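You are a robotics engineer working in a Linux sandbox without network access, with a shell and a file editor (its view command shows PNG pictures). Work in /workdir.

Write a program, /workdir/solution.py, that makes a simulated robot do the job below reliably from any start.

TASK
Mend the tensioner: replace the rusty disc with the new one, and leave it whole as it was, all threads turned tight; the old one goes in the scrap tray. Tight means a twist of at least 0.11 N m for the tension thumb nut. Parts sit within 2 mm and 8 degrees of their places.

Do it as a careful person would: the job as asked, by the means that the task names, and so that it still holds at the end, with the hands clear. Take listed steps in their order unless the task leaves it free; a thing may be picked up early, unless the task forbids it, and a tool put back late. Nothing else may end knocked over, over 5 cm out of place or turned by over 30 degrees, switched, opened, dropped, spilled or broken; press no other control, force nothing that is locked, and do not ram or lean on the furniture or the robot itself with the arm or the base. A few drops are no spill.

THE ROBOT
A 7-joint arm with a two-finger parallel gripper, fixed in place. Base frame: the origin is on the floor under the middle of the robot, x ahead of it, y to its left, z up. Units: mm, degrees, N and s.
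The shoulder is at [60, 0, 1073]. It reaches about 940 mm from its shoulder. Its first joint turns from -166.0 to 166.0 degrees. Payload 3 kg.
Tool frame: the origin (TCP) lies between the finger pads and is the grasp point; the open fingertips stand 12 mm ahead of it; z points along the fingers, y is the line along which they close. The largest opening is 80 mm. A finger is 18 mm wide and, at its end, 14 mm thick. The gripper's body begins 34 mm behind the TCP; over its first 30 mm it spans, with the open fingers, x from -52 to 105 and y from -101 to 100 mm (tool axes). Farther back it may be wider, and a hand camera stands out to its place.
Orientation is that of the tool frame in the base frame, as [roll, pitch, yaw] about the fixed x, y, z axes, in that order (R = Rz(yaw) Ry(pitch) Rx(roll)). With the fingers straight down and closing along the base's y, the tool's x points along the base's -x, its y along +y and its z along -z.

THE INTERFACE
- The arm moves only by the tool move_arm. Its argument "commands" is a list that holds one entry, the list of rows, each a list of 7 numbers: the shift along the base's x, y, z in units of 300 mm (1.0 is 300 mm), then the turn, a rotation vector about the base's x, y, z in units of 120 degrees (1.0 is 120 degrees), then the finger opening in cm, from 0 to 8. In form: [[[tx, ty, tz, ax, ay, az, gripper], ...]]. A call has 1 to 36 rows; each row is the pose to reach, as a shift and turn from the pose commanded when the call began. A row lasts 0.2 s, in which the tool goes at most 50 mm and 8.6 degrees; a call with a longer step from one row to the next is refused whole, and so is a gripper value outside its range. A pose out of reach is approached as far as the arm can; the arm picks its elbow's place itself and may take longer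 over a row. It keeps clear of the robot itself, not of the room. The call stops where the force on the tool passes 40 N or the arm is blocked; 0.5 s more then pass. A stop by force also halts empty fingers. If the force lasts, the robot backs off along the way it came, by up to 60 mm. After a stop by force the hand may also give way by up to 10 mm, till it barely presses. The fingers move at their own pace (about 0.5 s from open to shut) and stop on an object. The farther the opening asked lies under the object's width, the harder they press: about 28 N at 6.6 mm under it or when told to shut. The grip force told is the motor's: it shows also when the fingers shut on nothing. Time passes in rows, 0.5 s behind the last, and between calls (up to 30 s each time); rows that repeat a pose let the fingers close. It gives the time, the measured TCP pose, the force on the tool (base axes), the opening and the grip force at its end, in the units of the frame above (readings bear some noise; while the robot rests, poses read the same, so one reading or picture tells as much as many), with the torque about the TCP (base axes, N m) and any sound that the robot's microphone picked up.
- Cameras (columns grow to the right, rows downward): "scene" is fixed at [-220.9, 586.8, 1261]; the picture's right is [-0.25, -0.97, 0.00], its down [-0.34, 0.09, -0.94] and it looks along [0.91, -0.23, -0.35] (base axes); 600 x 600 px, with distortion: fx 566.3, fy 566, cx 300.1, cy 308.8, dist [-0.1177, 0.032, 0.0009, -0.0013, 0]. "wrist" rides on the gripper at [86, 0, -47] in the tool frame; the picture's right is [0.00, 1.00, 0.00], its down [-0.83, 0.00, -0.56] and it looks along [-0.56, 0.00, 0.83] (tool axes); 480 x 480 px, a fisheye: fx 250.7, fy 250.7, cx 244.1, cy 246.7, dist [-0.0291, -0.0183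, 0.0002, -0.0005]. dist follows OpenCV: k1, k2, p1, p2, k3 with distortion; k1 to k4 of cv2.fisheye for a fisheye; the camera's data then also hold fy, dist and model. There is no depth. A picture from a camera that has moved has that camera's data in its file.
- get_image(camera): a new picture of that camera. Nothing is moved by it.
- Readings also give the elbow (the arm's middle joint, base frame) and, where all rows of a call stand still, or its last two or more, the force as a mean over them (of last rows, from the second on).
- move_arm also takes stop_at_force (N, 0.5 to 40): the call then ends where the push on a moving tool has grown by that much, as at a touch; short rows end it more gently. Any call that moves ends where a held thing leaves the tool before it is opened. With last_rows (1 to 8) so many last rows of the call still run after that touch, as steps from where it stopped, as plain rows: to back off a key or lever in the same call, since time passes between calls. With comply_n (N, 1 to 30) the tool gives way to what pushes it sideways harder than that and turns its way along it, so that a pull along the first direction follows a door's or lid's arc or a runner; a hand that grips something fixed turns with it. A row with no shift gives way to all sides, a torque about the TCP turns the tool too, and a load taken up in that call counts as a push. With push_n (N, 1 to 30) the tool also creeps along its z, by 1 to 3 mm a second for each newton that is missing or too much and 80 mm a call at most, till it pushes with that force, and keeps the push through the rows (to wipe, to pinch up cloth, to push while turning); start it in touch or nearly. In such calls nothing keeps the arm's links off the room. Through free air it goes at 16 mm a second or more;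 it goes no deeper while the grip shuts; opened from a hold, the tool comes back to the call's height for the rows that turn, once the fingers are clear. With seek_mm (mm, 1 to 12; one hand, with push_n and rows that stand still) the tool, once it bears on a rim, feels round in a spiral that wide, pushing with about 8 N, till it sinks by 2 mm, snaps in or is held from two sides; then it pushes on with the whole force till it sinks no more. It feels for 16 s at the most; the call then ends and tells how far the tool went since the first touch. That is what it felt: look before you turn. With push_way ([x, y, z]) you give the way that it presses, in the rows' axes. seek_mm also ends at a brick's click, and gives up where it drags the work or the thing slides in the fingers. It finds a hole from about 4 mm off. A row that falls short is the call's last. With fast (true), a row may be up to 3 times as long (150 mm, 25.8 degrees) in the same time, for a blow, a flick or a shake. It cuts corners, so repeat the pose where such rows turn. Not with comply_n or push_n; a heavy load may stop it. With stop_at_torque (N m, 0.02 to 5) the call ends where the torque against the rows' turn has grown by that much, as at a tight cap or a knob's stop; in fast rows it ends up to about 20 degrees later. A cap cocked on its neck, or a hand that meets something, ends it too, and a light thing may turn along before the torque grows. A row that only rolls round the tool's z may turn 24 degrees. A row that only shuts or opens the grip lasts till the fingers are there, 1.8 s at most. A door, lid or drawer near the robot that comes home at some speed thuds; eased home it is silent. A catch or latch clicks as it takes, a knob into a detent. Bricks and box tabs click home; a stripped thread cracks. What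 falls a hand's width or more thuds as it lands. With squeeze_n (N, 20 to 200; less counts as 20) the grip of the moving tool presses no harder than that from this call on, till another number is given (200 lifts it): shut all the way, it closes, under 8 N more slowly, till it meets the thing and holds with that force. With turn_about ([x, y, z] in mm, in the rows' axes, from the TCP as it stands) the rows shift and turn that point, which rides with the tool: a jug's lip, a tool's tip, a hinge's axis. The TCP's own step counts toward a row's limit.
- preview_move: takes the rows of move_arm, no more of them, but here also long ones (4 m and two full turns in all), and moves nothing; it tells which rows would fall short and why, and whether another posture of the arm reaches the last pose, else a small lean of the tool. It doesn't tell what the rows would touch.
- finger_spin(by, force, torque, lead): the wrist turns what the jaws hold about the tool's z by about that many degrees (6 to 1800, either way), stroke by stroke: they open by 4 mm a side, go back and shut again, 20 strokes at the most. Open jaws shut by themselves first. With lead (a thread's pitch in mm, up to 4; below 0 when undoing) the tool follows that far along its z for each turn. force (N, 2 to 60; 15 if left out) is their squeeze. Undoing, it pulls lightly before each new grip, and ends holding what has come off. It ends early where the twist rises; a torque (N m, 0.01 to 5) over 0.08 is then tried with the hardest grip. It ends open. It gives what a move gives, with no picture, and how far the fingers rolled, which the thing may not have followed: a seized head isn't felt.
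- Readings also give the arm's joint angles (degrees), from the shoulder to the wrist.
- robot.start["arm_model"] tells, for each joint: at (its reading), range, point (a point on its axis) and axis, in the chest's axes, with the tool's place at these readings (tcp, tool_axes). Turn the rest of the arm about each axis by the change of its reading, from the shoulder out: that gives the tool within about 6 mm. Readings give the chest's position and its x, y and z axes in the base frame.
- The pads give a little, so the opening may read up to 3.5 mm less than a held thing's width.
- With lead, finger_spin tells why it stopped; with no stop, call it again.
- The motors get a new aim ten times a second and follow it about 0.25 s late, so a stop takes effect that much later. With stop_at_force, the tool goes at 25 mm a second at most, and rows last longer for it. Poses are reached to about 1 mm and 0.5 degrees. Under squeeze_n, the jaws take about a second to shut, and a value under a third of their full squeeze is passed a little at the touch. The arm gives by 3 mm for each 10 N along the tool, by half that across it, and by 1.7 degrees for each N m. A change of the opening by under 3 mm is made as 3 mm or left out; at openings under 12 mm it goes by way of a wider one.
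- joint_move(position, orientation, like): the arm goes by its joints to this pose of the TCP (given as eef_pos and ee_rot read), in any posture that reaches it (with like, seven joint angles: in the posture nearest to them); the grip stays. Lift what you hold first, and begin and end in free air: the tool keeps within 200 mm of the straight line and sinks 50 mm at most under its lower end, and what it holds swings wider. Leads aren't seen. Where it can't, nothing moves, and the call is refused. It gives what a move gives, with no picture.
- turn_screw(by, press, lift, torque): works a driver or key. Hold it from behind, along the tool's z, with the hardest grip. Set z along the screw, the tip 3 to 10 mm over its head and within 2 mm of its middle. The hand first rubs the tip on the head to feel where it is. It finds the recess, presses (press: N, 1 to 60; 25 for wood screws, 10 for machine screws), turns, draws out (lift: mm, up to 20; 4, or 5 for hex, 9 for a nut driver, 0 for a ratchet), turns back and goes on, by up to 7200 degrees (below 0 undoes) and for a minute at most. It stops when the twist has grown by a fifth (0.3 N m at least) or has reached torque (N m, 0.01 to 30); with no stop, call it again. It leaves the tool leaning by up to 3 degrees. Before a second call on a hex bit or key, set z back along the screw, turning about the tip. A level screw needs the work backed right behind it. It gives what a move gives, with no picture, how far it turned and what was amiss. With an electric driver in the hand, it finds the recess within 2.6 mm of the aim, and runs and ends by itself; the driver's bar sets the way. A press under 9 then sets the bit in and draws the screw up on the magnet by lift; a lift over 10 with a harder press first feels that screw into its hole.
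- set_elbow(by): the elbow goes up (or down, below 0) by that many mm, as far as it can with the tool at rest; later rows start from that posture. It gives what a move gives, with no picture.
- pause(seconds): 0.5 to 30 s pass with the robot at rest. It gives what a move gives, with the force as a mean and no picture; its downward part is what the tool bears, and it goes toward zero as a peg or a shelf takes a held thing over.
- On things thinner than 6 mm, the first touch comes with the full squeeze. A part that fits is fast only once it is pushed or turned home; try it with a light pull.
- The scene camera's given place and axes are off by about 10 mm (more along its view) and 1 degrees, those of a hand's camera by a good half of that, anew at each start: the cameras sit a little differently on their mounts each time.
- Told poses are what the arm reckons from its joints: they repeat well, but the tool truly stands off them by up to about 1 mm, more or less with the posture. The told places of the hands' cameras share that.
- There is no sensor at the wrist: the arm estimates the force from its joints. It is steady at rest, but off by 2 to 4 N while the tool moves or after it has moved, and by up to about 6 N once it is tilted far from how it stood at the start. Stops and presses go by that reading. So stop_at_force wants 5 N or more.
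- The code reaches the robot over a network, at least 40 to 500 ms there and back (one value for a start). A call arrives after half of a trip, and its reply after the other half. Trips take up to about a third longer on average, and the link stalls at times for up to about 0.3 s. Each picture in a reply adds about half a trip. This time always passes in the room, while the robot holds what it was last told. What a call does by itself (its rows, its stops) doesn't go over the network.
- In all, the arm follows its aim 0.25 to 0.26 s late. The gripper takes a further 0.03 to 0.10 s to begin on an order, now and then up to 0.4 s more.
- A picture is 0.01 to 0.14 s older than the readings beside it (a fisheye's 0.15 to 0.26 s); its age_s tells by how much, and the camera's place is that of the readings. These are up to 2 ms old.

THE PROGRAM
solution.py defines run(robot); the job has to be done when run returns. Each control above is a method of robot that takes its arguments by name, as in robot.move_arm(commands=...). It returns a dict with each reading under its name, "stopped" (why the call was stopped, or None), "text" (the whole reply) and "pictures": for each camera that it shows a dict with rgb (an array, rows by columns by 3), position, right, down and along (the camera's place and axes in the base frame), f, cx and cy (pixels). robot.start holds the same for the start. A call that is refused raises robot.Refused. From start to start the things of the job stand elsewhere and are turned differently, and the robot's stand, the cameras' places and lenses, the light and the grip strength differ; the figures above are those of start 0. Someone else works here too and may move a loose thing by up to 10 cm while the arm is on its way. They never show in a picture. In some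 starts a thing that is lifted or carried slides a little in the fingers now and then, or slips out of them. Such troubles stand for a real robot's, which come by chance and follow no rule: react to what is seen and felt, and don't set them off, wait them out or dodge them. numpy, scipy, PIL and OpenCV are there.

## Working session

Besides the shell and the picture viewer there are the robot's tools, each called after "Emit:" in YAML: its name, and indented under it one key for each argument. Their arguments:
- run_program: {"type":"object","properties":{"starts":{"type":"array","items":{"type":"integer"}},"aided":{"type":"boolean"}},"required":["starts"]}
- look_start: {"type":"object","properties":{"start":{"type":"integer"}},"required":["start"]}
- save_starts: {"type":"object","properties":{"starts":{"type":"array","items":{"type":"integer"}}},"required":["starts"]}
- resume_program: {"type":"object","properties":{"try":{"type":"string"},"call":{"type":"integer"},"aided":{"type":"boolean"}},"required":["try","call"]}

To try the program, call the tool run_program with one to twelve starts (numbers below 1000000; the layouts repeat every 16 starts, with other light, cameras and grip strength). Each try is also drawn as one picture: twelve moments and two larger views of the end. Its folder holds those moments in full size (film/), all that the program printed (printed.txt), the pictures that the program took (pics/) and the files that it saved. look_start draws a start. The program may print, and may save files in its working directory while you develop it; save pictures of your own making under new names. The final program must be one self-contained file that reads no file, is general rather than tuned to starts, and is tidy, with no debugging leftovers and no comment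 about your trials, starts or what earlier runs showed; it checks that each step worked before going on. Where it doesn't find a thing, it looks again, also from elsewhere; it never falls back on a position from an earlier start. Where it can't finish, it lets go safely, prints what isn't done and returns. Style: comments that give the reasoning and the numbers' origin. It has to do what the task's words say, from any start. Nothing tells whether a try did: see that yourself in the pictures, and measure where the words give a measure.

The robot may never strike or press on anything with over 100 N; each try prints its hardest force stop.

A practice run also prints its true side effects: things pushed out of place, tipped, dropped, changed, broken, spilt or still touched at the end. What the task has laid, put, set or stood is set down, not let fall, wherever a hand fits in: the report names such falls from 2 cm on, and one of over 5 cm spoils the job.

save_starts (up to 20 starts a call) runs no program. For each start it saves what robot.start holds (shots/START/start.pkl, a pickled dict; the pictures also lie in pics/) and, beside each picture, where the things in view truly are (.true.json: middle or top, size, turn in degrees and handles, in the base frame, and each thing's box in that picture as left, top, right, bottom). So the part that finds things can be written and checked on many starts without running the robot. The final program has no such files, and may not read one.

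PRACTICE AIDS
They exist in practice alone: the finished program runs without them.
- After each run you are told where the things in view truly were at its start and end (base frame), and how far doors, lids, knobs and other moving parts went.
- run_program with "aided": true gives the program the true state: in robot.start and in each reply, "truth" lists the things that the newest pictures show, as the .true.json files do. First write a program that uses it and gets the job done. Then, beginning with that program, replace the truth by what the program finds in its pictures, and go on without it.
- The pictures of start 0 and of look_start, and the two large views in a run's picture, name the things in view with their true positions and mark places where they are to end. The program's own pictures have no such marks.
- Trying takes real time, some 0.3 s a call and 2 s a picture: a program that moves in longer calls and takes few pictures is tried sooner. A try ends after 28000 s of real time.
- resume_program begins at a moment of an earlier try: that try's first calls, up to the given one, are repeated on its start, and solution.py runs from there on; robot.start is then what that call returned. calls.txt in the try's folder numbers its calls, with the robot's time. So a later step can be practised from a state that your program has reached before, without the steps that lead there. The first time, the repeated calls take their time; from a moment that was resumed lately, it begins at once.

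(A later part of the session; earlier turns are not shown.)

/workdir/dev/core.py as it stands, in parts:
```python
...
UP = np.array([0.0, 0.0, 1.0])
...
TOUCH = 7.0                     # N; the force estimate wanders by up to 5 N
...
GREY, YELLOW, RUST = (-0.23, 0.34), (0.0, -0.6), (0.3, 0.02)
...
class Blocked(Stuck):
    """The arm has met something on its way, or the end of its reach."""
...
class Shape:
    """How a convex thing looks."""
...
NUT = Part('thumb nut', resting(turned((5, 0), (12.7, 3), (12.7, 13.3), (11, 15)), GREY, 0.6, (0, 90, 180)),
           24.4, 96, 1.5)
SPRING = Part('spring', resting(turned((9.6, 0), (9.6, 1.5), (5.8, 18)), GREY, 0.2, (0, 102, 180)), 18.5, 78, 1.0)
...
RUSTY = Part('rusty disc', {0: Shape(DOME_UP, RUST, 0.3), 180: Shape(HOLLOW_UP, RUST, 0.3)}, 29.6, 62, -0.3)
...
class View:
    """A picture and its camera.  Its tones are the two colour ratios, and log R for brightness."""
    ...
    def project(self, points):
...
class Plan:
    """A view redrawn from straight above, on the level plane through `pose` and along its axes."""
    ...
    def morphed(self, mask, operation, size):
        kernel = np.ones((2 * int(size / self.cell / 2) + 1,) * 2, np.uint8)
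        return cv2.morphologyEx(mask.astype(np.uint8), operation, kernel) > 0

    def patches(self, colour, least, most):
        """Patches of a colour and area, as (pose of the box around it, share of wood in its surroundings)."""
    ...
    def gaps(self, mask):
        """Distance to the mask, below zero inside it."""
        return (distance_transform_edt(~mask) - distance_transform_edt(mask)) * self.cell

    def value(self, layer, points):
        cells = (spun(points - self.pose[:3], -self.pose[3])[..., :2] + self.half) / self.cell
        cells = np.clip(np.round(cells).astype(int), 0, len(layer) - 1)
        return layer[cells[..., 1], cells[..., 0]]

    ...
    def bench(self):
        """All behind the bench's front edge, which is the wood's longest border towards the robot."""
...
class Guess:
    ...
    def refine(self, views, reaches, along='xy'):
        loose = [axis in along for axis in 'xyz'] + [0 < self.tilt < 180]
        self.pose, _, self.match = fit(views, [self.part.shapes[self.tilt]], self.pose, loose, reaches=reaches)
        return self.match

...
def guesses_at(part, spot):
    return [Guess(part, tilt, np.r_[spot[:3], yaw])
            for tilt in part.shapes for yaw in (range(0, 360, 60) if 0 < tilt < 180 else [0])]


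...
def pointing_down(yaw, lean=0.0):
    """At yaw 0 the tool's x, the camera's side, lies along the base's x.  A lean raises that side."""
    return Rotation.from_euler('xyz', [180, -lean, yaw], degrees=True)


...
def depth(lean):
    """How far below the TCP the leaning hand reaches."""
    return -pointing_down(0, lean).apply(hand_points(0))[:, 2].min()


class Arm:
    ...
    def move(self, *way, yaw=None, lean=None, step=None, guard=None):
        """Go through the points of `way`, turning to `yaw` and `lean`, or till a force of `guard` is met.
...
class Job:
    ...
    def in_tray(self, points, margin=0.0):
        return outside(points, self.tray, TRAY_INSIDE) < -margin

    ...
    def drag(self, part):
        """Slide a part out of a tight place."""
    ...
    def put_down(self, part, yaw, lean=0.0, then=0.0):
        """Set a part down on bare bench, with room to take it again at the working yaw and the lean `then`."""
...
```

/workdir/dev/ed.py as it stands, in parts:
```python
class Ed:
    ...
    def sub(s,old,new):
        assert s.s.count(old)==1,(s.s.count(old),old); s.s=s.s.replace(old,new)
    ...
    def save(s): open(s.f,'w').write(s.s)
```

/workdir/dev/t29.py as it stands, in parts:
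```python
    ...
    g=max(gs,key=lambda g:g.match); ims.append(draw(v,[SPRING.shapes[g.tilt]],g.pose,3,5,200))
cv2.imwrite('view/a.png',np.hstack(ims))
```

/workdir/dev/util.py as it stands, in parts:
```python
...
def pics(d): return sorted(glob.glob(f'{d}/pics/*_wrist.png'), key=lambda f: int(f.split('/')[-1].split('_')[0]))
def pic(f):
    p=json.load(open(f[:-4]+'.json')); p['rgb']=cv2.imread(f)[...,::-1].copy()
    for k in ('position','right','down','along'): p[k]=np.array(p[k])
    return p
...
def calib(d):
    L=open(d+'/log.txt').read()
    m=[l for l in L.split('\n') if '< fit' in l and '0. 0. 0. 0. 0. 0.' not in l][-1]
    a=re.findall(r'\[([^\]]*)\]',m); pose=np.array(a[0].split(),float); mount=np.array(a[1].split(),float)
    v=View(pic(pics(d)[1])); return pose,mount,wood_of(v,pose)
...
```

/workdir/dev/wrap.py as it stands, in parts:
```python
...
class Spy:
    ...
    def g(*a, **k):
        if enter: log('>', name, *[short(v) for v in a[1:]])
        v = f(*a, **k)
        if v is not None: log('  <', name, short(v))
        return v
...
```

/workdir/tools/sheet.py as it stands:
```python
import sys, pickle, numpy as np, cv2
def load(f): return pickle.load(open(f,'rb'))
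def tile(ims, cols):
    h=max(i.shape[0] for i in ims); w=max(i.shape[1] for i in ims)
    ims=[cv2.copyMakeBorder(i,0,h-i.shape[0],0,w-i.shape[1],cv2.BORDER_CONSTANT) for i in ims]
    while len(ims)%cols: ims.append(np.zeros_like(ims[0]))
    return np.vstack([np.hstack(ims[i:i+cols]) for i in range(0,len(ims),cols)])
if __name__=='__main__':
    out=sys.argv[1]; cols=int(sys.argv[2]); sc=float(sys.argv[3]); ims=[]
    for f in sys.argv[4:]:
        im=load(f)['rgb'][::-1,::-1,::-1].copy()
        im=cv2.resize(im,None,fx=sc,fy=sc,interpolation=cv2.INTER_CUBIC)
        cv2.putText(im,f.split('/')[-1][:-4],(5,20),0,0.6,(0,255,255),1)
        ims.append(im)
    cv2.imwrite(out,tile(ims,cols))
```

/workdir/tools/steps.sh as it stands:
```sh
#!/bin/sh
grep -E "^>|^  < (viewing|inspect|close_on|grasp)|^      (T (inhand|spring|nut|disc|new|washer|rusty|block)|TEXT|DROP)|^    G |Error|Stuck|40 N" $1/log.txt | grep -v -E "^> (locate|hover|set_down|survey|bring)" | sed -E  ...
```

```bash
cd /workdir; sed -n 820,1202p dev/core.py
```

```text
        return max(self.yaws(), key=merit)

    def free_spot(self, part, stances):
        """Bare bench near the tensioner, with room for the open fingers (37 mm) and the hand at each yaw and lean."""
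        spots = self.plan.points[::5, ::5].reshape(-1, 3)
        gap = self.plan.value(self.to_clutter, spots)
        for other in self.lies.values():
            gap = np.minimum(gap, apart(spots, other) - 17)
        spare_reach = reach_at(self.block[2]) - apart(spots, SHOULDER)
        # Someone may push the part 10 cm, and it should still be in reach then, and clear of tall things.
        score = (10 * np.minimum(gap, 45) + np.minimum(spare_reach, 100) - apart(spots, self.block)
                 + np.minimum(self.plan.value(self.to_tall, spots), 150))
        for best in np.argsort(-score):
            if gap[best] > 30 and spare_reach[best] > 10:
                if all(self.room(part, spots[best], *stance) > 7 for stance in stances):
                    return spots[best]
        raise Stuck('no free place on the bench')

    def tray_spot(self):
        """Spot and yaw with the fingers, opened a little, clear of the tray's walls, and the hand of its neighbours."""
        shifts = np.array([(x, y, TRAY_FLOOR) for x in range(-30, 31, 3) for y in range(-21, 22, 3)], float)
        spots = placed(shifts, self.tray)
        spots = spots[apart(spots, SHOULDER) < reach_at(self.block[2] + FINGERTIP)]
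        if not len(spots):
            raise Stuck('the scrap tray is out of reach')
        scores = [self.ease(RUSTY, spots, yaw, 7) - 0.06 * apart(spots, self.tray) for yaw in self.yaws()]
        best_yaw, best = np.unravel_index(np.argmax(scores), np.shape(scores))
        return spots[best], self.yaws()[best_yaw]

    # -- handling

    def travel(self, spot, height, yaw=None):
        """Up, across and down.  The hand turns only over the post, where its sweep is known to be free."""
        yaw = self.yaw if yaw is None else yaw
        if self.arm.lean:
            self.rise(self.block[2] + CRUISE)
        way = [self.over(self.arm.aim, CRUISE)] if self.arm.aim[2] < self.block[2] + CRUISE - 5 else []
        if abs(wrapped(yaw - self.arm.yaw)) > 10:
            if way or apart(self.arm.aim, self.block) > 5:
                self.arm.go(*way, self.over(self.block, CRUISE))
            self.arm.go(self.over(self.block, CRUISE), yaw=yaw)
            way = []
        way += [self.over(spot, CRUISE)] + [self.over(spot, height)] * (height != CRUISE)
        self.arm.go(*way, yaw=yaw)

    def bring(self, part, deliver, yaw=None):
        """Take a part from wherever it is and deliver it, starting over if it gets away."""
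        for _ in range(4 * TRIES):
            try:
                if part in self.lies:
                    self.pick_up(part)
                elif not self.arm.held and deliver == self.thread_on:       # it may be in its place already
                    self.hover_over_post()
                    if self.leave_on_post(part):
                        return
                elif not self.arm.held:
                    self.take_off(part, yaw)
                if self.arm.held and deliver(part):
                    return
            except Slipped:
                print(f'The {part.name} slipped out of the fingers.')
                if apart(self.arm.position, self.block) < 15:
                    self.lies.pop(part, None)       # most likely it is back on the post
                else:
                    self.lies[part] = self.over(self.arm.position, 0)
            except Cramped:
                if not self.in_tray(self.lies[part]):
                    self.drag(part)
                elif part is RUSTY:     # it has slipped to where it belongs
                    return
            except Blocked:
                self.survey()
        raise Stuck(f"the {part.name} can't be found, or won't go where it should")

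    def close_on(self, part, lowest, highest):
        """Lower the open fingers around the part, till they touch or the TCP is at `lowest`, and grip."""
        self.arm.feel_down(lowest, 2, expected=highest)
        if self.arm.position[2] < highest:
            if self.arm.position[2] > lowest[2] + 1.5:
                self.arm.go(self.arm.position + 0.4 * UP)       # so that the fingertips don't drag
            if self.arm.grip(part):
                return True
        self.arm.open(part.width + PLAY)
        return False

    def grip_on_post(self, part):
        """With the open hand on the post's axis, grip the stack's top part; tells whether it is this one."""
        foot = self.over(self.block, self.nut_foot if part is NUT else part.seat)
        for higher in 0, 0.8:       # too deep a grip takes the wider part below
            lowest = foot + (FINGERTIP + part.bite + higher) * UP
            if self.close_on(part, lowest, lowest[2] + 2):
                self.hang = self.arm.position[2] - foot[2]
                return True
            self.arm.go(lowest + 10 * UP)
        return False

    def take_off(self, part, yaw=None):
        """Lift a part off the post."""
        self.hover_over_post()
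        self.arm.open(part.width + PLAY + 3)
        if yaw is not None:
            self.travel(self.block, CRUISE, yaw)
        if not self.grip_on_post(part):
            self.lies[part] = self.block[:3]        # not on the post, so it has fallen beside it
            return
        if part is NUT and self.nut_threaded:       # turned back while it only rests there, it would drag the block
            self.unscrew()
        self.arm.go(self.over(self.arm.aim, CRUISE), step=10)

    def pick_up(self, part):
        """Pick a part up from the bench, the tray or its peg; or first stand it up, if it has tipped over."""
        self.rise(self.block[2] + 65)
        self.arm.open(part.width + PLAY)
        found = self.locate(part)
        if not found:
            for spot in self.sightings(part, 0.35):     # half hidden, or leaning on something, it matches poorly
                if apart(spot, self.lies[part]) < 120 and self.plan.value(self.to_tall, spot) > 40:
                    self.lies[part] = self.ground_under(spot)
                    raise Cramped
            del self.lies[part]     # it may have fallen onto the post
        elif not found.tilt or part is RUSTY:
            self.grasp(part, self.yaws())
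        elif found.tilt < 180:
            self.stand_up(part, found)
        else:
            self.turn_over(part)

    def grasp(self, part, yaws, lean=0.0):
        """Grip a part that has just been located, at one of these yaws, and lift it a little."""
        foot = self.lies[part]
        # The hand's place is best known at the yaw that it has looked from, so it stays if there is room.
        yaw = max(yaws, key=lambda yaw: self.ease(part, foot, yaw) + 2 * (abs(wrapped(yaw - self.arm.yaw)) < 5))
        if self.bumps and self.room(part, foot, yaw, lean) < 2:
            raise Cramped
        if abs(wrapped(yaw - self.arm.yaw)) > 5:
            self.travel(foot, CRUISE, yaw)
        if lean:
            self.arm.go(foot + 80 * UP, lean=lean)
        # The deeper the grip, the safer: down to the ground, or on a peg's collar 5 mm below the part.
        ground = foot + depth(lean) * UP
        self.arm.feel_down(ground + 20 * UP, 5)
        if not self.close_on(part, ground - 5 * UP, ground[2] + 3):
            tips = np.outer([1, -1], [0, (part.width + PLAY) / 2 + 7, 0]) + FINGERTIP * UP
            self.bumps += list(self.arm.position + self.arm.facing.apply(tips))
            return False
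        self.hang, self.bumps = self.arm.position[2] - foot[2], []
        del self.lies[part]
        self.arm.go(self.arm.aim + 20 * UP, step=5)     # slowly, till it is off any peg
        return True

    def stroke(self, part, start, shift, yaw):
        """Press the shut fingertips on a part's top, and draw them along."""
        self.arm.open(0)
        self.travel(start, CRUISE, yaw)
        self.arm.feel_down(start + (FINGERTIP + 32) * UP, 5)
        self.arm.feel_down(start + (FINGERTIP + 2) * UP, 1.2)
        self.arm.push(shift)
        self.arm.go(self.arm.aim + 20 * UP, step=5)
        self.lies[part], self.bumps = start + shift, []

    def stroke_ease(self, part, start, shift, yaw):
        return self.ease(part, np.linspace(start, start + shift, 5) + 5 * UP, yaw, -part.width).min()

    def drag(self, part):
        """Slide a part out of a tight place."""
        foot, self.bumps = self.lies[part], []
        ends = foot + turned((14, 0), (25, 0), (40, 0))[::2]
        if self.on_base(foot):      # over the base's edge it would fall
            ends = ends[self.on_base(ends, 4)]
        gaps = np.min([side for side, top in self.columns(part, np.linspace(foot, ends, 6))
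                       if top > foot[2] - self.block[2] + 2], 0)
        shift = ends[np.argmax(gaps[-1] + 3 * gaps.min(0))] - foot
        start = foot + 4 * unit(shift)      # a little ahead of the part's middle, which gives the hand more room
        self.stroke(part, start, shift, max(self.yaws(), key=lambda yaw: self.stroke_ease(part, start, shift, yaw)))
        self.survey()

    def stand_up(self, part, found):
        """Roll a part that lies on its side over its rim, onto its foot."""
        shift = spun(np.array([-part.shapes[0].height - 4, 0, 0]), found.pose[3])      # just past its balance
        # The two fingertips stand one behind the other, so that they span its whole length.
        yaws = [yaw for yaw in self.yaws() if abs(wrapped(yaw - found.pose[3], 180)) > 65]
        yaw = max(yaws, key=lambda yaw: self.stroke_ease(part, found.pose[:3], shift, yaw))
        if self.stroke_ease(part, found.pose[:3], shift, yaw) < 0:
            raise Cramped
        self.stroke(part, found.pose[:3], shift, yaw)

    def turn_over(self, part):
        """Tip a part that lies upside down: a disc onto its other face, nut and spring onto their side."""
        lean = 0 if part is DISC else LEAN_IN       # a rim that lies on the bench is missed by leaning fingers
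        yaws = [yaw for yaw in self.yaws()
                if part is DISC or abs(yaw - self.yaw) <= 60 and self.room(part, self.lies[part], yaw, lean) > 3]
        if not yaws:
            if self.grasp(part, self.yaws()):
                self.put_down(part, self.yaw, then=lean)
        elif self.grasp(part, yaws, lean):
            if part in (DISC, NEW):
                self.pivot(part, lean)
            self.put_down(part, self.yaw + 150, LEAN_OUT)       # thus the arm leans out over the bench's edge

    def pivot(self, part, lean):
        """Leaning alone doesn't get a disc past its edge, so turn it in the jaws: press its rim on the post's tip."""
        self.hover_over_post()
        self.arm.go(lean=lean - 25)     # that side of the disc starts low, which keeps the push upright
        middle = self.arm.facing.apply([0, 0, FINGERTIP - 1])
        level = self.over(self.block, POST_TIP) + self.ahead(15, 0) - middle
        self.arm.go(level + 14 * UP)
        self.arm.squeeze(20)
        # The dome meets the tip 6 mm sooner than the hollow does.
        self.arm.move(level - (8 if part is DISC else 2) * UP, step=1.2, guard=25)
        self.arm.move(self.arm.aim + 2 * UP + self.ahead(6, 0), step=3)     # off the post, whose thread could catch it
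        self.arm.squeeze(FIRM)

    def set_down(self, part, spot):
        """From above a spot, lower the part till it bears and let go; tells whether it got there."""
        rest = spot + max(self.hang, FINGERTIP) * UP
        # A part that has slid in the fingers bears a few mm early; any earlier, something is in the way.
        highest = rest[2] + 9
        self.arm.go(rest + 28 * UP)
        self.arm.feel_down(rest + 9 * UP, 4)
        if self.arm.position[2] < highest + 2:
            self.arm.feel_down(rest - 5 * UP, 2, expected=rest[2] + 2)
        if self.arm.position[2] > highest:
            self.rise(self.block[2] + CRUISE)
            return False
        self.arm.open(self.arm.width + 6)
        self.lies[part] = spot
        self.arm.go(self.arm.aim + 50 * UP, step=12)
        return True

    def put_down(self, part, yaw, lean=0.0, then=0.0):
        """Set a part down on bare bench, with room to take it again at the working yaw and the lean `then`."""
        for _ in range(TRIES):
            spot = self.free_spot(part, {(yaw, 0), (yaw, lean), (self.yaw, then)})
            self.travel(spot, 90, yaw)
            view = self.look()
            ground = view.read(view.project(turned((8, 0), (16, 0), (24, 0)) + spot))[:, :2]
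            if np.mean(np.linalg.norm(ground, axis=1) < 0.2) > 0.9:
                if lean:
                    self.arm.go(lean=lean)
                    self.hang = depth(lean) + 7.5       # so the hand's back stops just short of the bench
                if self.set_down(part, spot):
                    return
            self.survey()
        raise Stuck(f'no place to set the {part.name} down')

    def set_aside(self, part):
        self.put_down(part, self.yaw)
        return self.locate(part) is not None

    def scrap(self):
        self.hover_over_post()
        self.survey()
        self.bring(RUSTY, self.lay_in_tray, self.tray_spot()[1])

    def lay_in_tray(self, part):
        for _ in range(TRIES):
            spot, yaw = self.tray_spot()
            self.travel(spot, CRUISE, yaw)
            # From this close the fingers hide half of the tray's outline.
            tray, _, match = fit([self.look()], [TRAY], self.tray, [1, 1, 0, 1])
            laid = match > 0.3 and apart(tray, self.tray) < 5 and self.set_down(part, spot)
            self.travel(self.block, CRUISE)
            self.survey()
            if laid:
                found = self.locate(part)
                return found and self.in_tray(found.pose, part.width / 2 - 3)
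        raise Stuck(f"the {part.name} can't be laid in the tray")

    def thread_on(self, part):
        """Lower a part over the post to its seat, or the nut to the start of the thread, and let go."""
        seat = THREAD_START if part is NUT else part.seat
        # A part that has slid in the fingers bears early, but one that rests on the post's tip earlier still.
        slack = 2.5 if part is NUT else 7.0
        yaw = self.arm.yaw          # as it was picked up, so that it goes on turned as it was
        for _ in range(2):
            self.hover_over_post()
            self.travel(self.block, CRUISE, yaw)
            # The palm stays off the post's tip, so a disc in a deep grip slides the last few mm by itself.
            home = self.over(self.block, max(seat + self.hang - 1.5, POST_TIP - PALM + 1.5))
            self.arm.go(self.over(self.block, POST_TIP + self.hang + 8))
            self.arm.move(home, step=1.7, guard=TOUCH)
            # A push alone often gets it over the tip; feeling round for the hole then would only drag the block.
            for options in {}, {'seek_mm': 4}:
                if self.arm.position[2] > home[2] + slack + 1.5:
                    self.arm.push(**options)
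            if self.arm.position[2] < home[2] + slack + 2.5:
                return self.leave_on_post(part)
            self.arm.go(self.over(self.arm.aim, CRUISE), step=10)
        self.put_down(part, self.yaw)       # it sits askew in the fingers: grip it anew
        return False

    def leave_on_post(self, part):
        """Let go, and feel whether the part sits where it belongs."""
        self.arm.open(part.width + PLAY + 3)
        if part is NUT:
            self.nut_foot = THREAD_START
        self.arm.move(self.over(self.block, self.arm.position[2] - self.block[2] + 5))
        if not self.grip_on_post(part):
            self.lies[part] = self.block[:3]
            return False
        self.arm.open(part.width + PLAY + 3)
        if part is not NUT:
            self.arm.go(self.over(self.arm.aim, CRUISE), step=12)
        return True

    # -- the thread

    def follow_nut(self, rolled):
        """Between runs of strokes, put the open hand back on the post's axis, level with the nut."""
        self.nut_foot = np.clip(self.nut_foot + rolled / 360 * PITCH, NUT.seat, THREAD_START)
        self.arm.go(self.over(self.block, self.nut_foot + FINGERTIP + NUT.bite), step=3)

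    def unscrew(self):
        """Spin the nut off and end holding it.  It has six turns; if it takes more, the fingers are slipping."""
        for run in range(8):
            rolled = self.arm.spin(-720, force=20 if run < 4 else 45)
            if self.arm.width < NUT.width + 2:
                self.nut_foot, self.nut_threaded = THREAD_START, False
                if not self.arm.grip(NUT):
                    self.arm.open(NUT.width + 15)
                    raise Slipped
                return
            self.follow_nut(rolled)
        raise Stuck("the thumb nut won't come off")

    def twist_borne(self):
        """Twist the nut a little further; the torque that goes as the jaws open is what the thread bore."""
        if not self.arm.grip(NUT):
            self.arm.open(NUT.width + 12)
            return 0.0
        self.arm.move(yaw=self.arm.yaw - 4)
        loaded = self.arm.reply['ft_torque'][2]
        self.arm.open(NUT.width + 12)
        return loaded - self.arm.reply['ft_torque'][2]

    def tighten(self):
        """Run the nut down till it bears 0.16 N m: the 0.11 asked, and the reading's noise."""
        self.nut_threaded = True
        for _ in range(8):
            rolled = self.arm.spin(720, force=20, torque=0.2)
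            stopped = self.arm.reply['stopped']
            self.follow_nut(-rolled)
            if stopped and any(self.twist_borne() > 0.16 for _ in range(3)):
                return True
        return False

    def screw_on(self):
        for _ in range(TRIES):
            self.bring(NUT, self.thread_on)
            tight = self.tighten()
            self.rise(self.block[2] + CRUISE)
            self.hover_over_post()
            # Back at its old height, the nut is square on its thread, with every part seated under it.
            top = self.touch_nut() - self.block[2]
            if tight and abs(top - NUT_TOP) < 1.5:
                return
            self.nut_foot = np.clip(top - NUT_TOP + NUT.seat, NUT.seat, THREAD_START)
            self.bring(NUT, self.set_aside)
        raise Stuck("the thumb nut won't seat tight")

    def withdraw(self):
        """Set down whatever is held, and take the hand clear."""
        try:
            if self.arm.held:
                self.put_down(self.arm.held, self.yaw)
        except (Stuck, Slipped):
            pass
        if not self.arm.held:
            self.arm.open(max(self.arm.width, 45))
        self.arm.move(np.r_[self.arm.aim[:2], max(self.arm.aim[2], BENCH + 220)], lean=0)


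def run(robot):
    job = Job(robot)
    steps = list(job.steps())
    try:
        while steps:
            steps[0][1]()
            steps.pop(0)
        print('Done: the new disc is in, the nut is tight and the rusty disc lies in the tray.')
    except (Stuck, robot.Refused) as trouble:
        print(f'Stopped: {trouble}.  Not done: ' + '; '.join(name for name, _ in steps) + '.')
    job.withdraw()
```

```bash
cd /workdir; diff dev/core_039.py dev/core.py; cat dev/x_tip.py dev/mk.py dev/x_drop.py dev/wrap.py
```

```text
146c146
<     """A part's shapes, with its top tipped towards x.  On its side, its foot is the place to grip it at."""
---
>     """A part's shapes, with its top tipped towards x, and the point under its middle as their foot."""
151,152c151
<         # 4 mm off the middle, so that the pads cover the spring's widest coil.
<         shapes[tilt] = Shape(tipped - [(low[0] + high[0]) / 2 - 4 * (0 < tilt < 180), 0, low[2]], colour, dark)
---
>         shapes[tilt] = Shape(tipped - [(low[0] + high[0]) / 2, 0, low[2]], colour, dark)
519c518
<         """A move through free air."""
---
>         """A move through free air.  A near miss, as after a push has shifted the aim, is made up for."""
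521c520,521
<             raise Blocked("the arm can't get through")
---
>             if self.reply['stopped'] or not self.move(*way[-1:], guard=2 * TOUCH, **options):
>                 raise Blocked("the arm can't get through")
886,888c886,889
<                 if part is RUSTY and self.in_tray(self.lies[part]):
<                     return      # it has slipped to where it belongs
<                 self.drag(part)
---
>                 if not self.in_tray(self.lies[part]):
>                     self.drag(part)
>                 elif part is RUSTY:     # it has slipped to where it belongs
>                     return
939c940,942
<         elif found.tilt and part is not RUSTY:
---
>         elif not found.tilt or part is RUSTY:
>             self.grasp(part, self.yaws())
>         elif found.tilt < 180:
942c945
<             self.grasp(part, self.yaws())
---
>             self.turn_over(part)
966a970,982
>     def stroke(self, part, start, shift, yaw):
>         """Press the shut fingertips on a part's top, and draw them along."""
>         self.arm.open(0)
>         self.travel(start, CRUISE, yaw)
>         self.arm.feel_down(start + (FINGERTIP + 32) * UP, 5)
>         self.arm.feel_down(start + (FINGERTIP + 2) * UP, 1.2)
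>         self.arm.push(shift)
>         self.arm.go(self.arm.aim + 20 * UP, step=5)
>         self.lies[part], self.bumps = start + shift, []
> 
>     def stroke_ease(self, part, start, shift, yaw):
>         return self.ease(part, np.linspace(start, start + shift, 5) + 5 * UP, yaw, -part.width).min()
> 
968c984
<         """With the shut fingertips on its top, slide a part out of a tight place."""
---
>         """Slide a part out of a tight place."""
975,984c991,993
<         end = ends[np.argmax(gaps[-1] + 3 * gaps.min(0))]
<         # The tips start a little ahead of the part's middle, which gives the hand more room.
<         way = np.linspace(foot + 4 * unit(end - foot), end, 5) + 5 * UP
<         yaw = max(self.yaws(), key=lambda yaw: self.ease(part, way, yaw, -part.width).min())
<         self.arm.open(0)
<         self.travel(way[0], CRUISE, yaw)
<         self.arm.feel_down(way[0] + (FINGERTIP + 25) * UP, 5)
<         self.arm.feel_down(way[0] + (FINGERTIP - 3) * UP, 1.5)
<         self.arm.push(end - foot)
<         self.lies[part] = end
---
>         shift = ends[np.argmax(gaps[-1] + 3 * gaps.min(0))] - foot
>         start = foot + 4 * unit(shift)      # a little ahead of the part's middle, which gives the hand more room
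>         self.stroke(part, start, shift, max(self.yaws(), key=lambda yaw: self.stroke_ease(part, start, shift, yaw)))
988,991c997,1004
<         """Bring a part that has tipped over one step nearer to standing as it should."""
<         def facing(yaws, period):
<             """The yaws with the jaws across the part; with a period of 360, its top is on the camera's side, too."""
<             return [yaw for yaw in yaws if found.tilt == 180 or abs(wrapped(yaw - found.pose[3], period)) <= 7.5]
---
>         """Roll a part that lies on its side over its rim, onto its foot."""
>         shift = spun(np.array([-part.shapes[0].height - 4, 0, 0]), found.pose[3])      # just past its balance
>         # The two fingertips stand one behind the other, so that they span its whole length.
>         yaws = [yaw for yaw in self.yaws() if abs(wrapped(yaw - found.pose[3], 180)) > 65]
>         yaw = max(yaws, key=lambda yaw: self.stroke_ease(part, found.pose[:3], shift, yaw))
>         if self.stroke_ease(part, found.pose[:3], shift, yaw) < 0:
>             raise Cramped
>         self.stroke(part, found.pose[:3], shift, yaw)
992a1006,1007
>     def turn_over(self, part):
>         """Tip a part that lies upside down: a disc onto its other face, nut and spring onto their side."""
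994,1004c1009,1017
<         yaws = [yaw for yaw in facing(self.yaws(), 360)
<                 if part is DISC or abs(yaw - self.yaw) <= 60 and self.room(part, found.pose, yaw, lean) > 3]
<         if yaws:
<             if self.grasp(part, yaws, lean):
<                 if part in (DISC, NEW):
<                     self.pivot(part, lean)
<                 # Thus the arm leans towards the robot, out over the bench's edge.
<                 self.put_down(part, self.yaw + 150, LEAN_OUT)
<         elif self.grasp(part, facing(self.yaws(), 180)):
<             # Lay it where there is room to lean, with its top towards the robot.
<             self.put_down(part, self.yaw + 165 * (not facing([self.arm.yaw], 360)), then=LEAN_IN)
---
>         yaws = [yaw for yaw in self.yaws()
>                 if part is DISC or abs(yaw - self.yaw) <= 60 and self.room(part, self.lies[part], yaw, lean) > 3]
>         if not yaws:
>             if self.grasp(part, self.yaws()):
>                 self.put_down(part, self.yaw, then=lean)
>         elif self.grasp(part, yaws, lean):
>             if part in (DISC, NEW):
>                 self.pivot(part, lean)
>             self.put_down(part, self.yaw + 150, LEAN_OUT)       # thus the arm leans out over the bench's edge

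def restore(job, part):
    for k in range(5):
        try:
            job.pick_up(part)
            if job.arm.held: return True
        except Cramped: job.drag(part)
        except Slipped: log('SLIP'); job.lies[part] = job.over(job.arm.position, 0)
def trial(job):
    a = job.arm; job.survey()
    for part in SPRING, NUT:
        job.pick_up(part)
        for k in range(4):
            log('CASE', part.name)
            try:
                job.put_down(part, job.yaw, then=LEAN_IN); a.open(part.width + PLAY); job.locate(part)
                job.grasp(part, [job.yaw], LEAN_IN); job.put_down(part, job.yaw + 150 - 15 * k, LEAN_OUT)
            except Slipped: log('SLIP'); job.lies[part] = job.over(job.arm.position, 0)
            log('CASE restore')
            if not restore(job, part): break
        if a.held: job.put_down(part, job.yaw)
    job.travel(job.block, CRUISE)
"""mk.py rundir call script.py : solution.py = core + wrap + restored job state + script (defines trial(job))"""
from util import *
d,call,script=sys.argv[1],int(sys.argv[2]),sys.argv[3:]
pose,mount,wood=calib(d); lies={}; cur=None; tray=None; block=pose; held=None; last=None
N={'thumb nut':'NUT','spring':'SPRING','washer':'WASHER','good disc':'DISC','new disc':'NEW','rusty disc':'RUSTY'}
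vec=lambda l:[float(x) for x in re.findall(r'\[([^\]]*)\]',l)[0].split()]
for l in open(d+'/log.txt'):
    m=re.match(r'\s+#(\d+) ',l)
    if m and int(m[1])>call: break
    m=re.match(r'> (locate|pick_up|take_off|thread_on|leave_on_post|set_down) (thumb nut|spring|washer|good disc|new disc|rusty disc)',l)
    if m: cur=N[m[2]]
    if '< locate' in l: lies[cur]=vec(l)
    if "< pick_up True" in l or "< grasp True" in l: lies.pop(cur,None)
    if '< refit' in l:
        v=vec(l)
        if np.hypot(v[0]-pose[0],v[1]-pose[1])<30: block=v
        else: tray=v
state=f'''

def restored(robot):
    robot.start = dict(robot.start); robot.start.setdefault('arm_model', {{'range': [[-164.0, 164.0], [-99.0, 99.0], [-164.0, 164.0], [6.0, 174.0], [-164.0, 164.0], [-33.0, 179.0], [-209.0, 119.0]]}})
    job = Job(robot); job.block = np.array({list(map(float,block))}); job.tray = np.array({tray}); job.mount = np.array({mount.tolist()}); job.wood = np.array({wood.tolist()})
    job.nut_threaded = False; job.yaw = 225 + wrapped(job.block[3] - 225, 90); job.lies = {{{', '.join(f'{k}: np.array({v})' for k,v in lies.items())}}}
    return job
def finish(job, first):
    steps = list(job.steps()); i = [n for n, _ in steps].index(first)
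    for n, f in steps[i:]: f()
    print('Done'); job.withdraw()
def one(job, name, part=None, spot=None):
    if part: job.lies[part] = np.r_[spot, job.block[2]]
    job.arm.open(45); job.survey(); dict(job.steps())[name](); print('Done', name); job.withdraw()
def real_run(robot): trial(restored(robot))
'''
open('solution.py','w').write(open('dev/core.py').read()+open('dev/wrap.py').read()+state+''.join(open(s).read() for s in script)); print(block,tray,lies)

# ---------------------------------------------------------------- practice only: let parts slip at random
RATE = 0.012
JOB = []
_init = Job.__init__
def _keep(self, robot): _init(self, robot); JOB.append(self)
Job.__init__ = _keep
class Clumsy:
    def __init__(s, robot):
        s.r = robot; s.start = robot.start; s.Refused = robot.Refused
        s.rng = np.random.default_rng(int(robot.start['pictures']['wrist']['rgb'].sum()))
    def __getattr__(s, name): return getattr(s.r, name)
    def move_arm(s, commands, **k):
        arm = JOB[0].arm; rows = [list(r) for r in commands[0]]
        if arm.held and 'squeeze_n' not in k and 'push_n' not in k and arm.position[2] > 0:
            hits = np.flatnonzero(s.rng.random(len(rows)) < RATE * (0.15 if k else 1))
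            if len(hits) and np.abs(rows[-1][:3]).max() > 0.01:
                n = hits[0]; rows = rows[:n + 2]; shut = rows[0][6]
                for r in rows[n:]: r[6] = (arm.width + 7) / 10
                log('      DROP', arm.held.name, 'near', arm.aim + 300 * np.array(rows[n][:3]) - JOB[0].block[:3])
                s.r.move_arm(commands=[rows])
                s.r.pause(seconds=0.5)
                r = dict(s.r.move_arm(commands=[[[0] * 6 + [shut]] * 3])); r['stopped'] = 'the held thing left the tool'
                return r
        return s.r.move_arm(commands=commands, **k)
_real = real_run
def real_run(robot): _real(Clumsy(robot))


# ================================================================ practice logging (not part of the final program)
import sys, time, traceback, functools
np.set_printoptions(precision=1, suppress=True, linewidth=220)
LOG = None
def log(*a): print(*a, file=LOG)
NAMES = {'release washer': 'washer', 'beehive spring': 'spring', 'tension thumb nut': 'nut', 'rusty disc': 'rusty', 'tensioner block': 'block', 'pegboard': 'board', 'tensioner leaflet': 'leaflet'}
PLAIN = ('clock', 'eef', 'ee_rot', 'wrist_f', 'ft_t', 'gripper_w', 'finger_f', 'joint', 'elbow', 'chest', 'mean f', 'fingers rolled', 'strokes')
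class Spy:
    def __init__(s, robot):
        s.r = robot; s.start = robot.start; s.Refused = robot.Refused; s.n = 0; s.last = {}; s.pics = 0; s.reply = robot.start; s.rel = {}; s.watch(robot.start)
    def key(s, t):
        n = t['name']
        if n == 'disc':
            return 'new' if t['tilt'] > 90 else 'disc'
        if n == 'scrap tray': return 'tray' if 'centre' in t else None
        return NAMES.get(n)
    def watch(s, r):
        done = set()
        for t in r.get('truth') or []:
            k = s.key(t)
            if not k or 'centre' not in t: continue
            if k in done: k += '2'
            done.add(k)
            c = np.array(t['centre']); rel = c - s.reply['eef_pos']
            if np.linalg.norm(rel) < 13 and s.reply['finger_force'] > 3 and k not in ('tray', 'block'):
                rel = np.r_[rel, t['tilt']]
                if k not in s.rel or np.abs(rel - s.rel[k]).max() > 1.6: log('      T inhand', k, rel); s.rel[k] = rel
            elif k not in s.last or np.linalg.norm(c - s.last[k]['centre']) > 1.8 or k in s.rel or abs(t['tilt'] - s.last[k]['tilt']) > 3 or k == 'block' and abs(t['yaw'] - s.last[k]['yaw']) > 1:
                log('      T', k, c, 'yaw', t['yaw'], 'tilt', t['tilt']); s.rel.pop(k, None)
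            s.last[k] = t
    def __getattr__(s, name):
        def call(**k):
            s.n += 1
            r = getattr(s.r, name)(**k)
            if name == 'get_image': s.pics += 1; log(f'    #{s.n} picture {s.pics}')
            else:
                s.reply = r
                o = {a: b for a, b in k.items() if a != 'commands'}
                if name != 'pause': log(f"    #{s.n} t={r['clock']} {name[:6]} {len(k['commands'][0]) if 'commands' in k else ''} {o or ''} p={r['eef_pos']} r={r['ee_rot']} ez={r['elbow'][2]:.0f} w={r['gripper_width']} F={r['wrist_force']} Tz={r['ft_torque'][2]}", r.get('fingers rolled', ''), (r['stopped'] or '')[:90])
                for l in r['text'].split('\n'):
                    if l.strip() and not l.startswith(PLAIN) and 'as much as was asked' not in l and 'camera' not in l and 'stops so far' not in l and 'picture' not in l and not (r['stopped'] and r['stopped'][:30] in l): log('      TEXT', l[:170])
            s.watch(r); return r
        return call
def short(v):
    if isinstance(v, Part): return v.name
    if isinstance(v, Guess): return f'{v.pose[:3]} tilt {v.tilt} head {v.pose[3] % 360:.0f} match {v.match:.2f}'
    if isinstance(v, set): return '.'
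    if isinstance(v, (Shape, View)) or callable(v): return '.'
    if isinstance(v, (tuple, list)): return '(' + ' '.join(map(short, v)) + ')'
    if isinstance(v, (float, np.floating)): return f'{v:.2f}'
    return str(v)
def traced(name, f, enter):
    @functools.wraps(f)
    def g(*a, **k):
        if enter: log('>', name, *[short(v) for v in a[1:]])
        v = f(*a, **k)
        if v is not None: log('  <', name, short(v))
        return v
    return g
for _n in 'calibrate touch_nut survey hover_over_post inspect locate bring take_off pick_up grasp stand_up turn_over stroke drag pivot set_down put_down set_aside rust_in_tray lay_in_tray thread_on leave_on_post unscrew twist_borne tighten withdraw'.split():
    if hasattr(Job, _n): setattr(Job, _n, traced(_n, getattr(Job, _n), True))
for _n in 'free_spot tray_spot refit close_on viewing_yaw'.split():
    if hasattr(Job, _n): setattr(Job, _n, traced(_n, getattr(Job, _n), False))
_fit = fit
def fit(views, shapes, *a, **k):
    v = _fit(views, shapes, *a, **k)
    if shapes[0] in (BLOCK, TRAY): log('  < fit', short(v))
    return v
_refine = Guess.refine
def refine(s, views, reaches, along='xy'):
    m = _refine(s, views, reaches, along)
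    if len(views) == 2: s.both = m; s.z = s.pose[2]
    if reaches == (6, 2.5) and m > 0.6: log('    G', short(s), f'both {s.both:.2f} z {s.z:.1f}')
    return m
Guess.refine = refine
real_run = run
def run(robot):
    global LOG
    LOG = open('log.txt', 'w', buffering=1)
    try: real_run(Spy(robot))
    except Exception: log(traceback.format_exc()); raise
    log('cpu', time.process_time())
```

```bash
cd /workdir; cp dev/core.py dev/core_040.py; cat dev/ed.py; cp dev/core_039.py dev/core.py; grep -n "def drag" -A 62 dev/core.py; export OMP_NUM_THREADS=1; python - <<'E'
import sys; sys.path.insert(0,'dev')
from core import *
for l in (-25,-21,0,40,45,47,54): print(l, round(depth(l),1))
for part,t in (SPRING,102),(NUT,90):
    P=part.shapes[t].points
    for off in 0,2,4:
        Q=P+[off-4,0,-depth(-21)]
        for out in 45,47,54:
            R=(pointing_down(0,out)*pointing_down(0,-21).inv()).apply(Q)
            print(part.name,off,out,'hang',round(-R[:,2].min(),1),'drop',round(depth(out)+R[:,2].min(),1))
E
```

```text
class Ed:
    def __init__(s,f='/workdir/dev/core.py'): s.f=f; s.s=open(f).read()
    def sub(s,old,new):
        assert s.s.count(old)==1,(s.s.count(old),old); s.s=s.s.replace(old,new)
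    def between(s,a,b,new):
        assert s.s.count(a)==1,(s.s.count(a),a)
        i=s.s.index(a); j=s.s.index(b,i); s.s=s.s[:i]+new+s.s[j:]
    def save(s): open(s.f,'w').write(s.s)
967:    def drag(self, part):
968-        """With the shut fingertips on its top, slide a part out of a tight place."""
969-        foot, self.bumps = self.lies[part], []
970-        ends = foot + turned((14, 0), (25, 0), (40, 0))[::2]
971-        if self.on_base(foot):      # over the base's edge it would fall
972-            ends = ends[self.on_base(ends, 4)]
973-        gaps = np.min([side for side, top in self.columns(part, np.linspace(foot, ends, 6))
974-                       if top > foot[2] - self.block[2] + 2], 0)
975-        end = ends[np.argmax(gaps[-1] + 3 * gaps.min(0))]
976-        # The tips start a little ahead of the part's middle, which gives the hand more room.
977-        way = np.linspace(foot + 4 * unit(end - foot), end, 5) + 5 * UP
978-        yaw = max(self.yaws(), key=lambda yaw: self.ease(part, way, yaw, -part.width).min())
979-        self.arm.open(0)
980-        self.travel(way[0], CRUISE, yaw)
981-        self.arm.feel_down(way[0] + (FINGERTIP + 25) * UP, 5)
982-        self.arm.feel_down(way[0] + (FINGERTIP - 3) * UP, 1.5)
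983-        self.arm.push(end - foot)
984-        self.lies[part] = end
985-        self.survey()
986-
987-    def stand_up(self, part, found):
988-        """Bring a part that has tipped over one step nearer to standing as it should."""
989-        def facing(yaws, period):
990-            """The yaws with the jaws across the part; with a period of 360, its top is on the camera's side, too."""
991-            return [yaw for yaw in yaws if found.tilt == 180 or abs(wrapped(yaw - found.pose[3], period)) <= 7.5]
992-
993-        lean = 0 if part is DISC else LEAN_IN       # a rim that lies on the bench is missed by leaning fingers
994-        yaws = [yaw for yaw in facing(self.yaws(), 360)
995-                if part is DISC or abs(yaw - self.yaw) <= 60 and self.room(part, found.pose, yaw, lean) > 3]
996-        if yaws:
997-            if self.grasp(part, yaws, lean):
998-                if part in (DISC, NEW):
999-                    self.pivot(part, lean)
1000-                # Thus the arm leans towards the robot, out over the bench's edge.
1001-                self.put_down(part, self.yaw + 150, LEAN_OUT)
1002-        elif self.grasp(part, facing(self.yaws(), 180)):
1003-            # Lay it where there is room to lean, with its top towards the robot.
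1004-            self.put_down(part, self.yaw + 165 * (not facing([self.arm.yaw], 360)), then=LEAN_IN)
1005-
1006-    def pivot(self, part, lean):
1007-        """Leaning alone doesn't get a disc past its edge, so turn it in the jaws: press its rim on the post's tip."""
1008-        self.hover_over_post()
1009-        self.arm.go(lean=lean - 25)     # that side of the disc starts low, which keeps the push upright
1010-        middle = self.arm.facing.apply([0, 0, FINGERTIP - 1])
1011-        level = self.over(self.block, POST_TIP) + self.ahead(15, 0) - middle
1012-        self.arm.go(level + 14 * UP)
1013-        self.arm.squeeze(20)
1014-        # The dome meets the tip 6 mm sooner than the hollow does.
1015-        self.arm.move(level - (8 if part is DISC else 2) * UP, step=1.2, guard=25)
1016-        self.arm.move(self.arm.aim + 2 * UP + self.ahead(6, 0), step=3)     # off the post, whose thread could catch it
1017-        self.arm.squeeze(FIRM)
1018-
1019-    def set_down(self, part, spot):
1020-        """From above a spot, lower the part till it bears and let go; tells whether it got there."""
1021-        rest = spot + max(self.hang, FINGERTIP) * UP
1022-        # A part that has slid in the fingers bears a few mm early; any earlier, something is in the way.
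1023-        highest = rest[2] + 9
1024-        self.arm.go(rest + 28 * UP)
1025-        self.arm.feel_down(rest + 9 * UP, 4)
1026-        if self.arm.position[2] < highest + 2:
1027-            self.arm.feel_down(rest - 5 * UP, 2, expected=rest[2] + 2)
1028-        if self.arm.position[2] > highest:
1029-            self.rise(self.block[2] + CRUISE)
-25 17.6
-21 14.4
0 12.0
40 15.0
45 14.8
47 14.8
54 21.5
spring 0 45 hang 15.2 drop -0.4
spring 0 47 hang 14.9 drop -0.2
spring 0 54 hang 13.7 drop 7.8
spring 2 45 hang 13.4 drop 1.4
spring 2 47 hang 13.1 drop 1.7
spring 2 54 hang 11.8 drop 9.7
spring 4 45 hang 11.6 drop 3.3
spring 4 47 hang 11.2 drop 3.5
spring 4 54 hang 9.8 drop 11.7
thumb nut 0 45 hang 10.0 drop 4.9
thumb nut 0 47 hang 9.6 drop 5.2
thumb nut 0 54 hang 9.0 drop 12.5
thumb nut 2 45 hang 8.2 drop 6.7
thumb nut 2 47 hang 7.7 drop 7.0
thumb nut 2 54 hang 7.1 drop 14.4
thumb nut 4 45 hang 6.3 drop 8.5
thumb nut 4 47 hang 5.9 drop 8.9
thumb nut 4 54 hang 5.1 drop 16.4
```

```bash
cd /workdir; export OMP_NUM_THREADS=1; python - <<'E'
import sys; sys.path.insert(0,'dev')
from ed import Ed
e=Ed()
e.sub('''        """A move through free air."""
        if not self.move(*way, **options):
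            raise Blocked("the arm can't get through")
''','''        """A move through free air.  A near miss, as after a push has shifted the aim, is made up for."""
        if not self.move(*way, **options):
            if self.reply['stopped'] or not self.move(*way[-1:], guard=2 * TOUCH, **options):
                raise Blocked("the arm can't get through")
''')
e.sub('''                if part is RUSTY and self.in_tray(self.lies[part]):
                    return      # it has slipped to where it belongs
                self.drag(part)
''','''                if not self.in_tray(self.lies[part]):       # the light tray would be dragged along
                    self.drag(part)
                elif part is RUSTY:     # it has slipped to where it belongs
                    return
''')
e.sub('''        # 4 mm off the middle, so that the pads cover the spring's widest coil.
        shapes[tilt] = Shape(tipped - [(low[0] + high[0]) / 2 - 4 * (0 < tilt < 180), 0, low[2]], colour, dark)
''','''        # 2 mm off the middle, so that the pads cover the spring's widest coil.
        shapes[tilt] = Shape(tipped - [(low[0] + high[0]) / 2 - 2 * (0 < tilt < 180), 0, low[2]], colour, dark)
''')
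e.sub('''# The camera, and the box on the hand's back, then come within a few mm of the bench.
LEAN_IN, LEAN_OUT = -21.0, 54.0
''','''# At the first two leans the fingertips still reach the bench before the camera or the box on the hand's back.
# A part that lies upside down needs the third to get past its balance.
LEAN_IN, LEAN_OUT, LEAN_OVER = -21.0, 45.0, 54.0
''')
e.sub('''                self.put_down(part, self.yaw + 150, LEAN_OUT)
''','''                self.put_down(part, self.yaw + 150, LEAN_OVER if found.tilt == 180 else LEAN_OUT)
''')
e.sub('''                    self.hang = depth(lean) + 7.5       # so the hand's back stops just short of the bench
''','''                    self.hang = depth(lean) + 7.5 * (lean == LEAN_OVER)     # the hand's back stops short of the bench
''')
e.save()
E
ls runs | tail -20; sh tools/steps.sh runs/039_start49 150 | tail -50; cat dev/util.py
```

```text
032_start29
033_start30
034_start21
035_start21
036_start20
037_start20
038_start26
039_start48
039_start49
039_start50
039_start51
039_start52
039_start53
039_start54
039_start55
039_start56
039_start57
039_start58
039_start59
040_start40
> inspect spring [1134.4 377.2 828. ]
 < viewing_yaw 330.21
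> inspect spring [835.9 540.3 828. ]
 < viewing_yaw 315.21
> inspect spring [1117.1 408. 828. ]
 < viewing_yaw 360.21
> leave_on_post spring
 < close_on False
 < close_on False
> pick_up spring
> inspect spring [759.7 113.3 828. ]
 < viewing_yaw 225.21
> inspect spring [1135.2 378.3 828. ]
 < viewing_yaw 330.21
> inspect spring [829.3 531.8 828. ]
 < viewing_yaw 225.21
> inspect spring [1120.7 411.4 828. ]
 < viewing_yaw 360.21
> leave_on_post spring
 < close_on False
 < close_on False
> pick_up spring
> inspect spring [757.6 118.1 828. ]
 < viewing_yaw 225.21
> inspect spring [1135.3 378.3 828. ]
 < viewing_yaw 330.21
> inspect spring [1120.3 410. 828. ]
 < viewing_yaw 360.21
> leave_on_post spring
 < close_on False
 < close_on False
> pick_up spring
> inspect spring [761.3 97.2 828. ]
 < viewing_yaw 225.21
> inspect spring [1119.2 410.2 828. ]
 < viewing_yaw 360.21
> leave_on_post spring
 < close_on False
 < close_on False
> pick_up spring
> inspect spring [759.7 113.6 828. ]
 < viewing_yaw 225.21
> inspect spring [851.5 461.4 828. ]
 < viewing_yaw 225.21
> inspect spring [1119. 410.3 828. ]
 < viewing_yaw 360.21
> leave_on_post spring
 < close_on False
 < close_on False
> withdraw
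import sys; sys.path.insert(0,'dev'); sys.path.insert(0,'tools')
from core import *
import pickle,glob,time,json,re
from sheet import tile,load
np.set_printoptions(precision=2,suppress=True,linewidth=200)
def pics(d): return sorted(glob.glob(f'{d}/pics/*_wrist.png'), key=lambda f: int(f.split('/')[-1].split('_')[0]))
def pic(f):
    p=json.load(open(f[:-4]+'.json')); p['rgb']=cv2.imread(f)[...,::-1].copy()
    for k in ('position','right','down','along'): p[k]=np.array(p[k])
    return p
def draw(v,shapes,pose,reach=3,sc=1,half=None,gamma=1):
    im=cv2.resize(v.camera['rgb'][...,::-1].copy(),None,fx=sc,fy=sc,interpolation=cv2.INTER_CUBIC); im=(255*(im/255.)**gamma).astype(np.uint8)
    for shape in shapes:
        for p in v.project(placed(v.outline(shape,pose,72),pose)): cv2.circle(im,tuple(((p+.5)*sc).astype(int)),1,(0,255,255),-1)
        for p in v.edges(shape,pose,reach)[1]: cv2.circle(im,tuple(((p+.5)*sc).astype(int)),1,(255,0,255),-1)
    if half:
        k=(np.mean([v.project(placed(s.points,pose)).mean(0) for s in shapes],0)*sc).astype(int); im=cv2.copyMakeBorder(im,half,half,half,half,0)[k[1]:k[1]+2*half,k[0]:k[0]+2*half]
    return im[::-1,::-1].copy()
def wood_of(v,pose):
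    around=v.read(v.project(turned((70,0),(85,0),(100,0))+pose[:3]))[:,:2]; return WOOD_TONE+np.median(around[np.linalg.norm(around,axis=1)<.2],0)
def calib(d):
    L=open(d+'/log.txt').read()
    m=[l for l in L.split('\n') if '< fit' in l and '0. 0. 0. 0. 0. 0.' not in l][-1]
    a=re.findall(r'\[([^\]]*)\]',m); pose=np.array(a[0].split(),float); mount=np.array(a[1].split(),float)
    v=View(pic(pics(d)[1])); return pose,mount,wood_of(v,pose)
def numbers(d,after,k=6):
    L=open(d+'/log.txt').read().split('\n'); out=[]
    for i,l in enumerate(L):
        if l.startswith(after):
            q=[int(x.split()[-1]) for x in L[i:i+k] if ' picture ' in x]; out+=q[:1]
    return out
```

```bash
cd /workdir; export OMP_NUM_THREADS=1; grep -n "DROP\|T spring\|> pick_up spring" runs/039_start49/log.txt | head -14 | cut -c1-170; n=$(grep -n "DROP spring" runs/039_start49/log.txt | tail -1 | cut -d: -f1); sed -n "$n,+45p" runs/039_start49/log.txt | grep -v "move_a" | cut -c1-150
```

```text
4:      T spring [647. 506. 907.] yaw -45.0 tilt 0
184:      T spring [527. 470. 829.] yaw -45.0 tilt 0
215:      DROP washer near [ -42.8 -127.4  140. ]
283:      DROP good disc near [-58.9   2.5 140. ]
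330:      DROP good disc near [-176.6    7.5  123.3]
361:      DROP good disc near [-179.     8.1  122.1]
516:      DROP new disc near [-0.  0. 91.]
558:      DROP good disc near [-175.9    8.1   27.5]
587:      DROP good disc near [  0.   0. 140.]
653:> pick_up spring
678:      DROP spring near [-17.2  -5.  140. ]
681:      T spring [490. 432. 833.] yaw 116.0 tilt 102
682:      T spring [431. 458. 828.] yaw 175.0 tilt 101
703:> pick_up spring
      DROP spring near [-17.2  -5.  140. ]
      TEXT heard: thud
      T spring [490. 432. 833.] yaw 116.0 tilt 102
      T spring [431. 458. 828.] yaw 175.0 tilt 101
> hover_over_post
    #376 picture 60
  < fit ([647.5 505.7 820.  134.7] [0. 0. 0. 0. 0. 0.] 0.84)
  < refit [647.5 505.7 820.  134.7]
> leave_on_post spring
  < close_on False
  < close_on False
  < leave_on_post False
> pick_up spring
> locate spring
    #392 picture 61
> inspect spring [764.2  94.  828. ]
  < viewing_yaw 225.21
    #396 picture 62
    #399 picture 63
    #404 picture 64
    #408 picture 65
```

```bash
cd /workdir; export OMP_NUM_THREADS=1; cat > /tmp/a.py <<'E'
from util import *
d='runs/039_start49'; pose,mount,wood=calib(d); P=pics(d)
ims=[]
for k in (61,62,63,64):
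    v=View(pic(P[k]),wood,mount)
    plan=Plan(v,pose+np.r_[8*UP,0],cell=1.5)
    b=plan.bench(); 
    im=cv2.remap(v.camera['rgb'][...,::-1],*v.project(plan.points).astype(np.float32).transpose(2,0,1),cv2.INTER_LINEAR)
    im[plan.morphed(b,cv2.MORPH_GRADIENT,3)]=(0,0,255)
    print(k,'edge gap of spring',plan.value(plan.gaps(~b),np.array([431,458,828.])))
    plan.seen&=plan.gaps(~b)>4
    for p,_ in plan.patches(GREY,100,1600):
        best=max(guesses_at(SPRING,p),key=lambda g:g.refine([v],(5,3,2)))
        print('  ',p[:2],best.tilt,best.pose,round(best.match,2))
    ims.append(im)
cv2.imwrite('view/a.png',np.vstack([np.hstack(ims[:2]),np.hstack(ims[2:])]))
E
cp /tmp/a.py dev/t_a.py; python dev/t_a.py
```

```text
61 edge gap of spring -1.5
   [1117.12  358.89] 0 [1120.89  370.07  828.      0.  ] 0.0
   [876.37 465.69] 102 [872.73 483.75 828.   109.11] 0.42
   [854.6  459.97] 102 [855.63 449.21 828.   142.24] 0.57
   [678.4  536.73] 102 [676.29 529.85 828.   -41.31] 0.69
   [667.08 502.31] 102 [666.98 503.33 828.   276.57] 0.53
   [583.51 442.82] 102 [580.37 438.7  828.     5.51] 0.53
62 edge gap of spring 15.0
   [581.66 450.3 ] 102 [591.97 426.12 828.   247.33] 0.85
63 edge gap of spring 22.5
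64 edge gap of spring -3.0
   [1134.72  378.42] 102 [1120.92  412.25  828.     35.29] 0.58
   [853.01 460.5 ] 102 [853.21 445.54 828.   107.9 ] 0.57
   [711.1  501.55] 102 [703.04 502.74 828.   127.59] 0.62
   [666.07 511.87] 102 [662.15 514.75 828.   263.12] 0.53
   [669.15 492.76] 180 [684.21 492.84 828.     0.  ] 0.51
   [583.5  441.76] 0 [579.98 439.13 828.     0.  ] 0.6
```

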